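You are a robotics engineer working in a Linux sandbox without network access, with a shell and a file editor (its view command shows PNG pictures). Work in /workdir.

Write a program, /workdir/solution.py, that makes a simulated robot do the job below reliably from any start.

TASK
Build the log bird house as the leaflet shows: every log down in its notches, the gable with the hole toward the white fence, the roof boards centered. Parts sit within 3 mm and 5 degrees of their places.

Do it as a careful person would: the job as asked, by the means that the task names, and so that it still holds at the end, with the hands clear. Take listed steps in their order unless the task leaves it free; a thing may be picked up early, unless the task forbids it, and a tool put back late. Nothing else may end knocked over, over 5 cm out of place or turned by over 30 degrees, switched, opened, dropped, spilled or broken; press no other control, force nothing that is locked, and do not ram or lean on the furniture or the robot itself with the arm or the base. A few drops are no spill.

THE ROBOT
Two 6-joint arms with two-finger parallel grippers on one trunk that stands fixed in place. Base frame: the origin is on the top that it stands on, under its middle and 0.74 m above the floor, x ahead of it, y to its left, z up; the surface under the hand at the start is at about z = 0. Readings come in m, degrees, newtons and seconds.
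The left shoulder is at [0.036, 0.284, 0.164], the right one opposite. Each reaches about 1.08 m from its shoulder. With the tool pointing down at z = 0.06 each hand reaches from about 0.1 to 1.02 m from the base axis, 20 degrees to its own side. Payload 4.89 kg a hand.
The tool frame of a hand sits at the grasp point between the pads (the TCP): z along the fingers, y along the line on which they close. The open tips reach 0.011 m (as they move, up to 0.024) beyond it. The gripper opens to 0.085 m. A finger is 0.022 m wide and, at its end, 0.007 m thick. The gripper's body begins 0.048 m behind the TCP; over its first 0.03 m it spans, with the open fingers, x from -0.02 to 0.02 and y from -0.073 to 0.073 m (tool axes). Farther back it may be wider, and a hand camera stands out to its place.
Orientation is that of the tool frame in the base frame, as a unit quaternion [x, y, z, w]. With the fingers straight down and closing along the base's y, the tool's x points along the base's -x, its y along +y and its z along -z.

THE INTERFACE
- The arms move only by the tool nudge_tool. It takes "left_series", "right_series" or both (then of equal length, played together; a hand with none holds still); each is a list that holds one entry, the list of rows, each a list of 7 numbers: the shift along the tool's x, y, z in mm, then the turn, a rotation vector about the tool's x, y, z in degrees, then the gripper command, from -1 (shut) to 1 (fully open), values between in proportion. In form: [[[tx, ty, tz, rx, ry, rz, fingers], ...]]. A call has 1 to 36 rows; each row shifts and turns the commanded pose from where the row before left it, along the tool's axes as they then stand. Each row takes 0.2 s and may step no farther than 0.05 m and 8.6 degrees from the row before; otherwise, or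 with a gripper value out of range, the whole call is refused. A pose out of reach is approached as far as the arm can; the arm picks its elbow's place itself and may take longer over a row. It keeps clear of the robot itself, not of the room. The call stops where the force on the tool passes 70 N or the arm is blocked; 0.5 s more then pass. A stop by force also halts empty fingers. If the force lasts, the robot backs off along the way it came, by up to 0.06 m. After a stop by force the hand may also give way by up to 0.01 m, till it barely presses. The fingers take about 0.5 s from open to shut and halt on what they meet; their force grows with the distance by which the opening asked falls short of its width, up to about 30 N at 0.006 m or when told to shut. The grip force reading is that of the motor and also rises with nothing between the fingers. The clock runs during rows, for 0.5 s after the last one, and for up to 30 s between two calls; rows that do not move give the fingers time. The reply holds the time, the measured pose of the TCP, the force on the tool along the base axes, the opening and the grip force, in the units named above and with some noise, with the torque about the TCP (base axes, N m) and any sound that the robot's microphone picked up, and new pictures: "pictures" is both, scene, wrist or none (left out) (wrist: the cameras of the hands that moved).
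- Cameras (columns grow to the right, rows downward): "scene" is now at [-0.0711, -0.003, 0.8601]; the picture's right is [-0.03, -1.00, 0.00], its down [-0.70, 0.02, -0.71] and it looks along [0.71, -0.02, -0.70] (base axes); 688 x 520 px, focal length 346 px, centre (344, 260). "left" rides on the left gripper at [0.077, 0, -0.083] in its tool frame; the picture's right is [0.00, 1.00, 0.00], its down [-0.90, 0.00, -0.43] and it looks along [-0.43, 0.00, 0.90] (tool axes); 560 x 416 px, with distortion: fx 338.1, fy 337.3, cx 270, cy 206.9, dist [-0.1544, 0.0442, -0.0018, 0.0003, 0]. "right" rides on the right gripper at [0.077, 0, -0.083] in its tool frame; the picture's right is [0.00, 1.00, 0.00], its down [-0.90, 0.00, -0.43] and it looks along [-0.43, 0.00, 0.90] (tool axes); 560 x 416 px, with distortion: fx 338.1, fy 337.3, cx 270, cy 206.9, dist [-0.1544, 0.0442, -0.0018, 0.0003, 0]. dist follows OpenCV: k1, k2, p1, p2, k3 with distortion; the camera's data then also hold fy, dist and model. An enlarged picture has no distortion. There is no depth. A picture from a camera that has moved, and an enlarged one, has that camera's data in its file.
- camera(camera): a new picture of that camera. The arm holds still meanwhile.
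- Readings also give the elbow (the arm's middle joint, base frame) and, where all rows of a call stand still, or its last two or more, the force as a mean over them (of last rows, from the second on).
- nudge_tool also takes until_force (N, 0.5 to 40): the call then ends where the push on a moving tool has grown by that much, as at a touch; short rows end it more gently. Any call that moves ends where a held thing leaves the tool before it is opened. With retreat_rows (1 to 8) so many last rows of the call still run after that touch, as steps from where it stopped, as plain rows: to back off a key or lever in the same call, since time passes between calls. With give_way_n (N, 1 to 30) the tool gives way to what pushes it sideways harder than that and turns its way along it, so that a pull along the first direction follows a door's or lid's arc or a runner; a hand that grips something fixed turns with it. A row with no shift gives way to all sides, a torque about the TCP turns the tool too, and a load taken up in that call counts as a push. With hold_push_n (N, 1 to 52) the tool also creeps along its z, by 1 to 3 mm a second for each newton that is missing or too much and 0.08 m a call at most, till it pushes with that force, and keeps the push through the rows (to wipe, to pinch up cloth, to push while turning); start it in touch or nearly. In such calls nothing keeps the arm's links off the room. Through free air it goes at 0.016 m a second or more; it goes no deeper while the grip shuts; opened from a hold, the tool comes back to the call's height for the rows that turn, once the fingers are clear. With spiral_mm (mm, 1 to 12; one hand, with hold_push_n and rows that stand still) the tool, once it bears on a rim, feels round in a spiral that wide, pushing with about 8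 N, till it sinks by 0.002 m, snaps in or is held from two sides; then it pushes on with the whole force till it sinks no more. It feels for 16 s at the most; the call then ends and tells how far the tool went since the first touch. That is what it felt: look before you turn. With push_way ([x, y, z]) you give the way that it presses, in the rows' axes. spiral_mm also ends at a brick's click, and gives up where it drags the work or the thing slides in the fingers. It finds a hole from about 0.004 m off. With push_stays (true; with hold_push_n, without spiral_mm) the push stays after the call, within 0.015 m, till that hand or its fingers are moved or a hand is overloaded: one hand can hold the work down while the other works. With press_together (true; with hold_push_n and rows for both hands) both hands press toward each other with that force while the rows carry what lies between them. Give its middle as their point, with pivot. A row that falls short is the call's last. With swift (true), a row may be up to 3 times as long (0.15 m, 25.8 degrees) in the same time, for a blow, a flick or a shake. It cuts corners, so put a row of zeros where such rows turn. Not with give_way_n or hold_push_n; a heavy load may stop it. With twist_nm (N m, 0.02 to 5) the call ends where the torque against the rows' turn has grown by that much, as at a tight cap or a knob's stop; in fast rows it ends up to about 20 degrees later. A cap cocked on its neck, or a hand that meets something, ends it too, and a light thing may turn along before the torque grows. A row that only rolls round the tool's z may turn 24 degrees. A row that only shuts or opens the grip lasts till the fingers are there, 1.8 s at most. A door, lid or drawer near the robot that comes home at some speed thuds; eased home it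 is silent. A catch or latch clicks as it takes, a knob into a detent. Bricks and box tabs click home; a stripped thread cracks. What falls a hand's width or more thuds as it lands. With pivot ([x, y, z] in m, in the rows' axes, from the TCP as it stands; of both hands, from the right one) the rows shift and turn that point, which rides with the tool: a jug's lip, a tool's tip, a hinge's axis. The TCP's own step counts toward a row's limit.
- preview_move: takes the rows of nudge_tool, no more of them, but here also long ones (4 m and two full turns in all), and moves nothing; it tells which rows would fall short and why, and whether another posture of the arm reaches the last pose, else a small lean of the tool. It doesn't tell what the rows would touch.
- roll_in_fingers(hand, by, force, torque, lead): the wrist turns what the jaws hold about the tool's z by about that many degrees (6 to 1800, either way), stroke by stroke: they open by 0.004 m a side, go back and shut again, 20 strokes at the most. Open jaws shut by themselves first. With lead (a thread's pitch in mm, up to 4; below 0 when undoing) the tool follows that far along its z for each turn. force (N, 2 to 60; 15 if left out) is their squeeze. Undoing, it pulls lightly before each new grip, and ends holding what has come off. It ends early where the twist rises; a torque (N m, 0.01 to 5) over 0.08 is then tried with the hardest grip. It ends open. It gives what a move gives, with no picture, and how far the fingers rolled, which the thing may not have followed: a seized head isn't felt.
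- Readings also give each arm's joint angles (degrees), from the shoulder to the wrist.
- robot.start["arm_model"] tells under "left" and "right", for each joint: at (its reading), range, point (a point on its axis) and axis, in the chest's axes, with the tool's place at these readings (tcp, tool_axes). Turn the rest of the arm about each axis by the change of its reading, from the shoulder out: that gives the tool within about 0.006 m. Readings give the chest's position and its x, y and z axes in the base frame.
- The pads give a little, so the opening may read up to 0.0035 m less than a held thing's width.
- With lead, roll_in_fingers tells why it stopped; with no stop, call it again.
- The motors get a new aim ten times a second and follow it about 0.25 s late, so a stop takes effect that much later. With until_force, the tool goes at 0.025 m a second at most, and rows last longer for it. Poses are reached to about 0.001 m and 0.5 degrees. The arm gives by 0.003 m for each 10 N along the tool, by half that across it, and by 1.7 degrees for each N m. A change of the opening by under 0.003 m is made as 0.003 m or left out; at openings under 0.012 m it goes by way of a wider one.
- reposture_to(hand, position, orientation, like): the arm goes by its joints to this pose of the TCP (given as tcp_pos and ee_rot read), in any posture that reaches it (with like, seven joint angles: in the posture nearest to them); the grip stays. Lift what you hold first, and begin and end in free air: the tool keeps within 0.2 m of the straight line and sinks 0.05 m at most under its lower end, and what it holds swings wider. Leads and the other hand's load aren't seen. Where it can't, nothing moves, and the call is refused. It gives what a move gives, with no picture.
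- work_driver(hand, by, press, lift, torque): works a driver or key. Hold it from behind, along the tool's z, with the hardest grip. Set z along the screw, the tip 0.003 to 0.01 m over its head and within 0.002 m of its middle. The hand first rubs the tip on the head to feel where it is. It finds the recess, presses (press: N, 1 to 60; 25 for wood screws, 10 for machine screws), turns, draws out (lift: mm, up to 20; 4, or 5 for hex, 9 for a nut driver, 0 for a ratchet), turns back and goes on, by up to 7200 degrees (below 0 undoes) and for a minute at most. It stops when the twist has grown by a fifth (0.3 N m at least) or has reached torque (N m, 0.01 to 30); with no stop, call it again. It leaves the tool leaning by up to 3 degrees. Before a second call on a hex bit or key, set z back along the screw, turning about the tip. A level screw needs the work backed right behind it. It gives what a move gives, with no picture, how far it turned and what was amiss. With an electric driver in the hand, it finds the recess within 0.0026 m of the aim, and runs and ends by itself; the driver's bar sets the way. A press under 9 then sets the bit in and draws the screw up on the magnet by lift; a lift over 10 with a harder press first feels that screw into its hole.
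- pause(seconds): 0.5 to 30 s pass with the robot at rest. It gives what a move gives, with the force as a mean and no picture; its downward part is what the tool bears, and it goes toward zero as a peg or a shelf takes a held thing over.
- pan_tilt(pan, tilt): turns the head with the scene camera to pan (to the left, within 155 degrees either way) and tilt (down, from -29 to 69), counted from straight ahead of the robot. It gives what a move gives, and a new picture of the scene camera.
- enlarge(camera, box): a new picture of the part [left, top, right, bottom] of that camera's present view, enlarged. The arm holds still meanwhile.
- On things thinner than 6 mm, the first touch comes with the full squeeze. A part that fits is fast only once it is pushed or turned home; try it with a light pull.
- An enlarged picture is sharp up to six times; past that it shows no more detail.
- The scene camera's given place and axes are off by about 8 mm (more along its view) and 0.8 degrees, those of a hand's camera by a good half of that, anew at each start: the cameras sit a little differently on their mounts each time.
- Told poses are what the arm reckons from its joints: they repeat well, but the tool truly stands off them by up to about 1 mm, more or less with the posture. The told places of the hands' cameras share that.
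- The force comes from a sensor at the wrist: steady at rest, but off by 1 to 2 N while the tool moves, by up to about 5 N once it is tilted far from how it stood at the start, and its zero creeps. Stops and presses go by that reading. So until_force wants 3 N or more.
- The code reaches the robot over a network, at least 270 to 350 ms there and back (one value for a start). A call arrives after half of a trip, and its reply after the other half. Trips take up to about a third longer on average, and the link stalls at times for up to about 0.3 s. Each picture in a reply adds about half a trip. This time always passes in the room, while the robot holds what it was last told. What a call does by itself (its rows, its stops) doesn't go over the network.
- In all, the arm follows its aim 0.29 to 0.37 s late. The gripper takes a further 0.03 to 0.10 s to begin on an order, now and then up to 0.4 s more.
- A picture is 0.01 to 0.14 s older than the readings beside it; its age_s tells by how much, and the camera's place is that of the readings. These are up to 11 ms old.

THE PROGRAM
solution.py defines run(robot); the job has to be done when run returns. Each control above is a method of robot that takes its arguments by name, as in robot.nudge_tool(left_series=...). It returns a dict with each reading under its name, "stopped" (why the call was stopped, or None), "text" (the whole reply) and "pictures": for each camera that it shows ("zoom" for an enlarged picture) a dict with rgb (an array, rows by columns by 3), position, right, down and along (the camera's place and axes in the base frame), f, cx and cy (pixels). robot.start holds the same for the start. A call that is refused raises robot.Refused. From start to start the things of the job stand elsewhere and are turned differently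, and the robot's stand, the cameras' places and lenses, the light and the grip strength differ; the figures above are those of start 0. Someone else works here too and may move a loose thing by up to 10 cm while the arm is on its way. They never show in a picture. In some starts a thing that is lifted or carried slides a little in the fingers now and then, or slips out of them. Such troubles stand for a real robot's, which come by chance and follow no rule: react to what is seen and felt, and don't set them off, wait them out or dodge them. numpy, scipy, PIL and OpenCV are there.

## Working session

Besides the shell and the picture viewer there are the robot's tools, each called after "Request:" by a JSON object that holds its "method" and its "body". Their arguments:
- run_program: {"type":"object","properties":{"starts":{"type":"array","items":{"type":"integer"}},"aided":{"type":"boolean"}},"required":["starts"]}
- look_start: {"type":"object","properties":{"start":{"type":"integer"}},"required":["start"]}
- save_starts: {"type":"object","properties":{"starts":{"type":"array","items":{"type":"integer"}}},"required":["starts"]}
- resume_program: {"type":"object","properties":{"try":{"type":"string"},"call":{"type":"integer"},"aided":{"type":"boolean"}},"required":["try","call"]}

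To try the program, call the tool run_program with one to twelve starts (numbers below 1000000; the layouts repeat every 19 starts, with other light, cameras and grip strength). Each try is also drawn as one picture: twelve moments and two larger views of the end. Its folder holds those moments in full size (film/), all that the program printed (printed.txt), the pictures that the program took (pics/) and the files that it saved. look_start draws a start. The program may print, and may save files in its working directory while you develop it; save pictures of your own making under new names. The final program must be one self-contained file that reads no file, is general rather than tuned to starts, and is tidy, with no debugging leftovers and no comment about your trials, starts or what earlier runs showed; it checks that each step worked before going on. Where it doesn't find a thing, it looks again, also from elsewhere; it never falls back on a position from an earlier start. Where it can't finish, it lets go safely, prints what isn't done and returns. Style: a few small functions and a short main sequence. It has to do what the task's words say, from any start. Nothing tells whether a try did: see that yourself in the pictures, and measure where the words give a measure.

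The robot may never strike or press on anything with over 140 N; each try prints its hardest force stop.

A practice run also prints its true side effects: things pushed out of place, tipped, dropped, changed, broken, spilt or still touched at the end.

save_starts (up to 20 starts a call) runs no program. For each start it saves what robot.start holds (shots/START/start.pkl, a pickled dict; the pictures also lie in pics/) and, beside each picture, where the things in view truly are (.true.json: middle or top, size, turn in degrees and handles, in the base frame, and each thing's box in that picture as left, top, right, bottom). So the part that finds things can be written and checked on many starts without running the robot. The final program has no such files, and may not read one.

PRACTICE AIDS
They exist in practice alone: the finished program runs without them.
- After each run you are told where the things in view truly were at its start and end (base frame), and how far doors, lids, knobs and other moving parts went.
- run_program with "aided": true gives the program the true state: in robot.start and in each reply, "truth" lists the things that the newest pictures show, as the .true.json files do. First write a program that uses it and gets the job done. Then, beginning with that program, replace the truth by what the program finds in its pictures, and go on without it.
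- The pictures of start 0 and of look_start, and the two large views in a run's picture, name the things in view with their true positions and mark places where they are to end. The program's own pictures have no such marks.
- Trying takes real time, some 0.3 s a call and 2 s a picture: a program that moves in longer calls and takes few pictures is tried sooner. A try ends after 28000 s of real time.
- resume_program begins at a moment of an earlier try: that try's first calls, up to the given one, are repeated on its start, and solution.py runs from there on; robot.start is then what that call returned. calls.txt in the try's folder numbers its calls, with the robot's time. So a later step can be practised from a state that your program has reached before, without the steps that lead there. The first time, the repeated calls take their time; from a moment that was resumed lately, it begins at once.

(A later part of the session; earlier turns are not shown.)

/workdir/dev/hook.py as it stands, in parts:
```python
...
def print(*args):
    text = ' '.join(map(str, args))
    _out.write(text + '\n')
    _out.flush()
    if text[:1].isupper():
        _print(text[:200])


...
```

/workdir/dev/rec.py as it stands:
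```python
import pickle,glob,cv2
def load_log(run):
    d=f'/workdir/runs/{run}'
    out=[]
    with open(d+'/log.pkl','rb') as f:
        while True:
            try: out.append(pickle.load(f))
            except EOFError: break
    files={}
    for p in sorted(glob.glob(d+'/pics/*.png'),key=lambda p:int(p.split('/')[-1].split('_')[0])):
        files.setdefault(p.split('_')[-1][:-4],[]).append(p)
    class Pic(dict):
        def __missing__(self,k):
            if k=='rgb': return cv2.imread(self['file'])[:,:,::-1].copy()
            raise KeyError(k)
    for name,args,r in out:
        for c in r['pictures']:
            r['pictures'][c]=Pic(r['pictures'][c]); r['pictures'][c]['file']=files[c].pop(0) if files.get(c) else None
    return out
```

View /workdir/v/a.png

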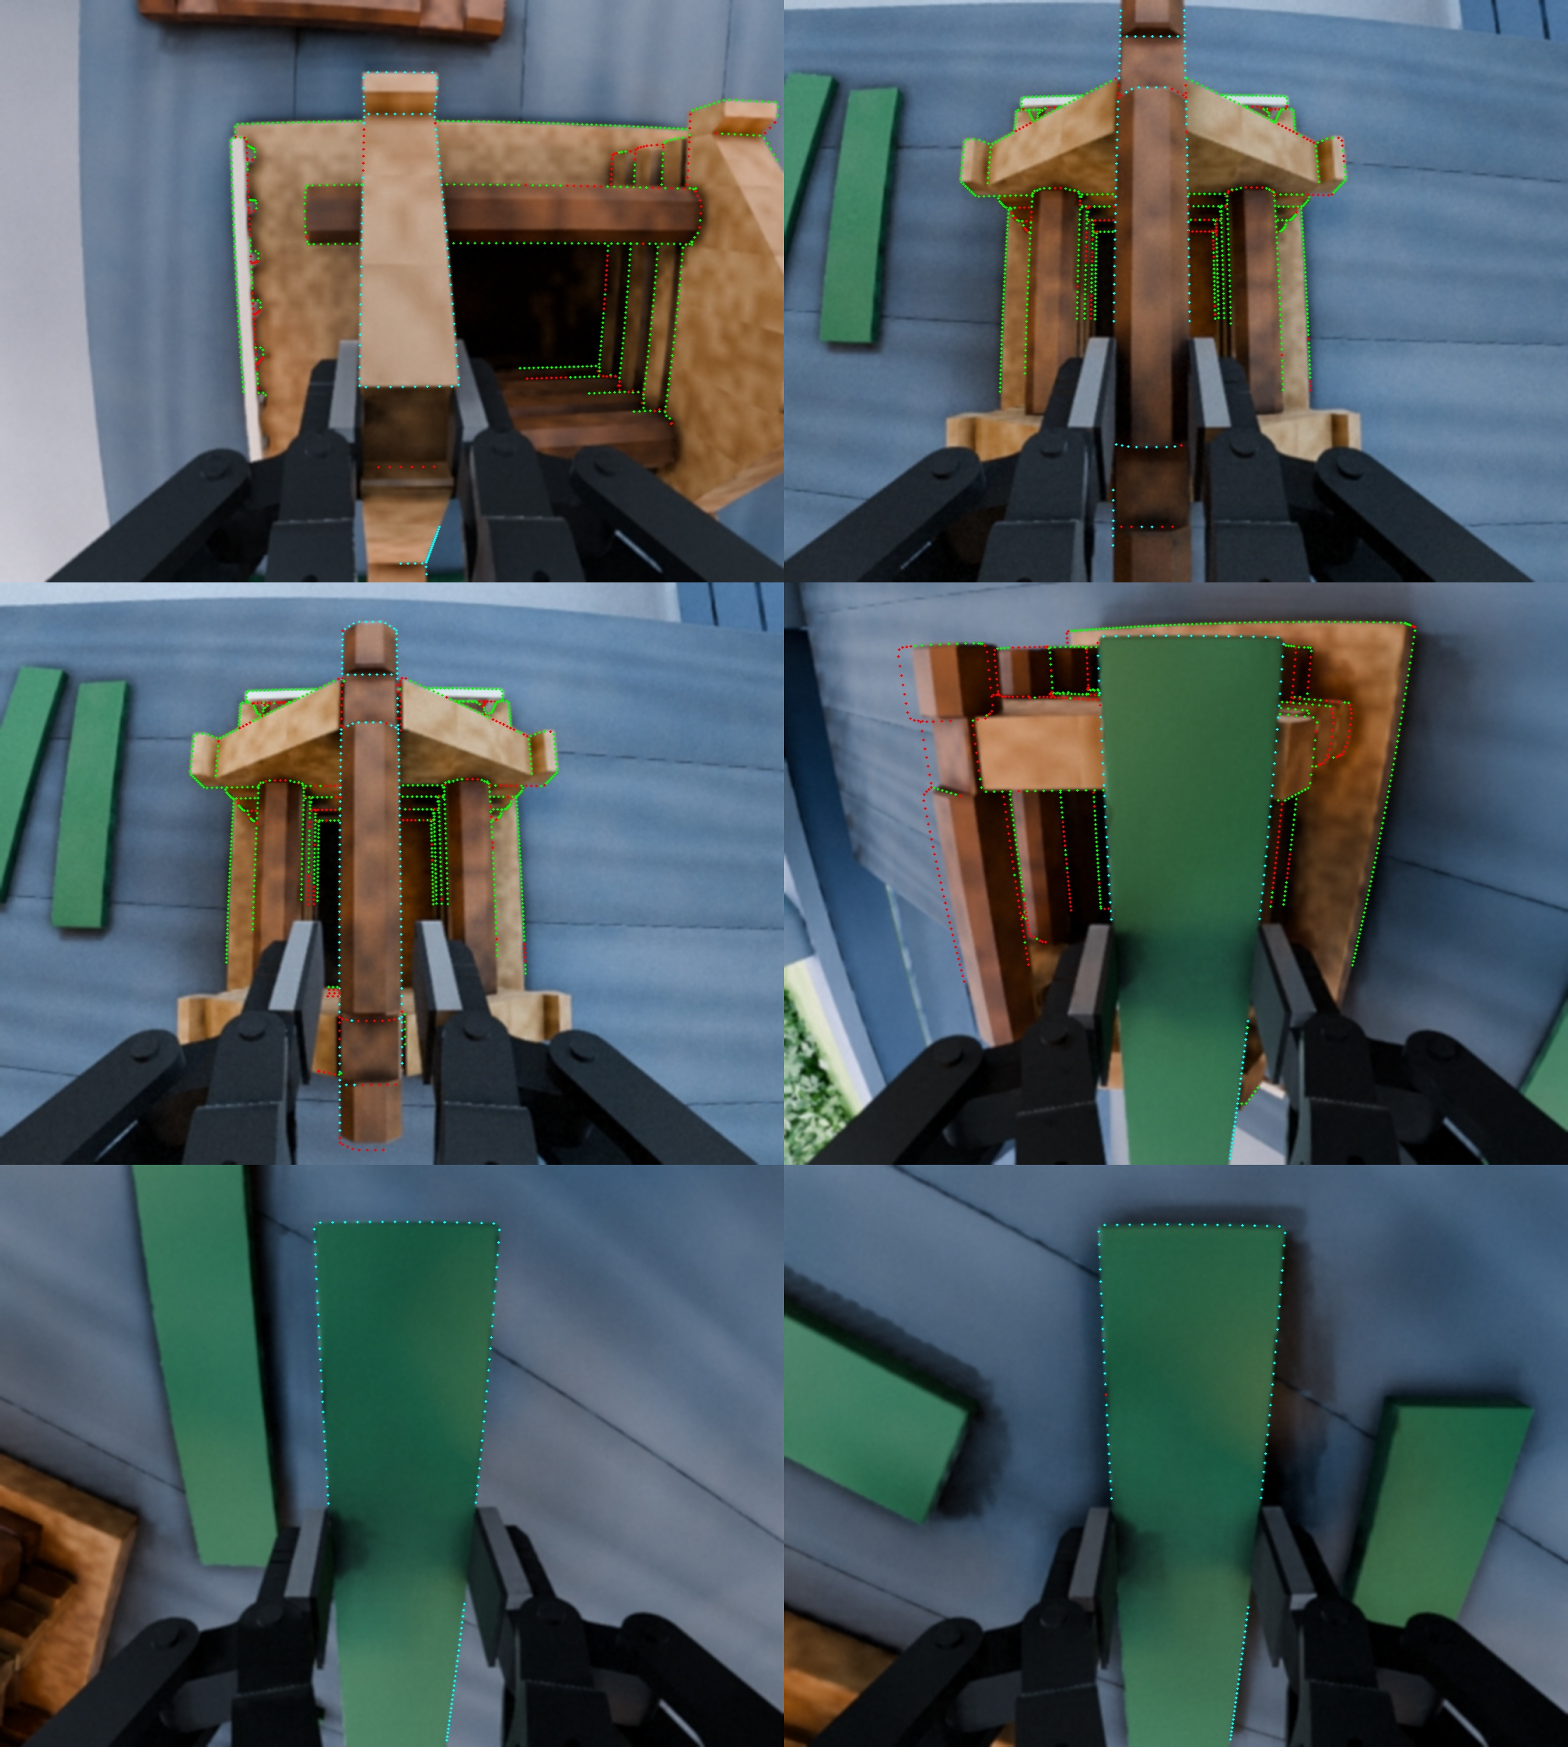

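```bash
cd /workdir; head -5 runs/016_start0/calls.txt; sed -n '640,670p' runs/016_start0/calls.txt | cut -c1-200; grep -n -B3 -A8 "left the tool" runs/016_start0/out.txt | cut -c1-220; cat dev/flib.py; cat > dev/tt.py <<'E'
import sys; sys.path.insert(0,'/workdir/dev')
from rec import *
import numpy as np
L=load_log(sys.argv[1])
rows=0; idle=0; pics=0; big=[]
for k in range(1,len(L)):
    n,a,r=L[k]; s=a.get('left_series') or a.get('right_series') or [[]]
    d=r['t']-L[k-1][2]['t']; rows+=len(s[0]); pics+=len(r['pictures'])
    ex=d-0.2*len(s[0])-0.9
    idle+=ex
    if ex>3: big.append((k,round(ex,1)))
print('calls',len(L),'rows',rows,'=',rows*0.2,'s; extra',idle,'pics',pics,'total',L[-1][2]['t']); print(big)
E
python3 dev/tt.py 016_start0
```

```text
1 4.9 s nudge_tool
2 6.1 s nudge_tool
3 10.0 s nudge_tool
4 15.2 s nudge_tool
5 16.5 s nudge_tool
640 1756.0 s nudge_tool
641 1762.8 s nudge_tool
642 1766.5 s nudge_tool
643 1767.9 s nudge_tool
644 1769.9 s nudge_tool
645 1775.7 s nudge_tool
646 1776.9 s nudge_tool
647 1783.7 s nudge_tool
648 1784.9 s nudge_tool
649 1786.5 s nudge_tool
650 1790.2 s nudge_tool
651 1792.3 s nudge_tool
652 1793.5 s nudge_tool
653 1795.6 s nudge_tool
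654 1796.8 s nudge_tool
655 1802.4 s nudge_tool
656 1803.6 s nudge_tool
657 1810.4 s nudge_tool
658 1811.6 s nudge_tool
659 1813.2 s nudge_tool
660 1816.9 s nudge_tool
661 1819.0 s nudge_tool
662 1820.2 s nudge_tool
663 1822.3 s nudge_tool
664 1823.5 s nudge_tool
665 1830.8 s nudge_tool
666 1832.0 s nudge_tool
667 1834.3 s nudge_tool
668 1835.5 s nudge_tool
669 1839.4 s nudge_tool
670 1841.4 s nudge_tool
477-    match 0.95 [ 1.54 -1.01  2.43  0.01 -0.05 -0.01]
478-    width 37.8 None
479-    probe gripped  w 37.8 tight 0.94 42 [ 0.72  0.03  0.07  0.01  0.01 -0.05] free 42 [0.72 0.02 0.07]
480:  [call 653 t=1795.6] stopped in row 5 (left hand): the held thing left the tool; the commanded pose is now the measured one
481-    probe lifted   w 0.0 tight 0.45 -4 [ 1.81  2.59 -0.13 -0.04 -0.02 -2.08] free 2 [ -1.11  -4.56 -16.28]
482-  put left lower roof board [  0.  62. 116.]
483-TROUBLE 654 the roof board slipped out of the fingers
484-loose 1 4 r [619. -39. -91.] 0.94 | r [621. 120.  27.] 0.95
485-lower roof board call 656
486-  cost 0.1
487-  take left roof board [618.9 -38.9 -91.1] -10/+0 lean 0
488-    match 0.96 [-0.07  0.26  1.06 -0.07 -0.26 -0.03]
exec(open('/workdir/dev/svy.py').read())
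exec(open('/workdir/dev/hook.py').read().split('def descr')[1].join(['def descr','']).split('_notes')[0])
CB={0:.031,1:.04,2:.03,3:.03,4:-.02,5:.027,6:.03,7:.045,8:.097,9:-.017,10:-.09,11:-.08}
LF={0:(563,58,-171.5),1:(554,-58,176),2:(572,69,174),3:(554,-60,180),4:(554,-45,174),5:(566,-62,176),6:(539,68,177),7:(541,113,180),8:(557,42,-175),9:(563,-14,-177),10:(563,-120,-178),11:(555,-40,-177)}
def leaflet(n): lf=LF[n]; return shift(lf[0]*MM,lf[1]*MM)@turn('z',lf[2])
def spot(n,y,yaw=0):
    spots=np.array([shift(x,y)@turn('z',yaw) for x in np.arange(0.2,0.07,-0.005)])
    return spots[np.argmax(shape_clearance(STAND[1][0],spots,boxes_of(moved(leaflet(n),STAND)))>0.012)]
def table(n,stands):
    F=floor_of(n); fixed=TABLE+[b for s in stands for b in moved(s,STAND)]+moved(F,FLOOR); line=''
    for k,step in enumerate(leaflet_steps()):
        step=sorted(step,key=lambda p:-(F@p.pose)[0 if p.kind in(SHORT_LOG,GABLE_END) else 1,3])
        for j,p in enumerate(step):
            if (k,j) in((0,0),(0,1),(4,0),(1,0),(1,1),(6,0),(7,0),(8,0),(8,1)):
                for side in SIDES:
                    c,T=grasp_costs(side,p.kind,F@p.release,boxes_of(fixed),5,0.028)
                    c=np.where(p.kind.ways[:,2]>.99,c+p.kind.costs,np.inf); i=c.argmin()
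                    line+='%7s '%(descr(p.kind,i) if np.isfinite(c[i]) else '-')
                line+='|'
            fixed=fixed+[(p.kind.shape,F@p.pose)]
    return line
def parts_of(n):
    out=[]
    for t in truth(n)[1:]:
        k=SHORT_LOG if 'short' in t['name'] else LONG_LOG if 'long' in t['name'] else GABLE_END
        out.append(Part(k,shift(*t['centre'][:2])@turn('z',t['yaw'])@k.rests[0]))
    return out
def picks(n,stands):
    F=floor_of(n); P=parts_of(n); fixed=TABLE+[b for s in stands for b in moved(s,STAND)]+moved(F,FLOOR); out=[]
    for p in P:
        best=(np.inf,'-')
        for side in SIDES:
            c,T=grasp_costs(side,p.kind,p.pose,boxes_of(fixed+[q.body for q in P if q is not p]),10,0.065)
            c=c+p.kind.costs; i=c.argmin()
            if c[i]<best[0]: best=(c[i],side[0].upper()+descr(p.kind,i))
        if best[0]>1.2: out.append('%s(%d,%d,%d)%s'%(p.kind.name[0],*xyyaw(p.pose),best[1]))
    return ' '.join(out)
calls 714 rows 4534 = 906.8000000000001 s; extra 425.49999999999875 pics 226 total 1974.0
[(7, 3.3), (62, 6.4), (67, 3.2), (200, 3.5), (236, 3.1), (280, 3.1), (315, 3.1), (338, 3.4), (373, 3.4), (426, 3.1), (490, 3.2), (506, 3.3), (523, 3.6), (561, 3.7), (591, 3.7), (617, 3.8), (647, 3.7), (655, 3.1), (657, 3.9)]
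```

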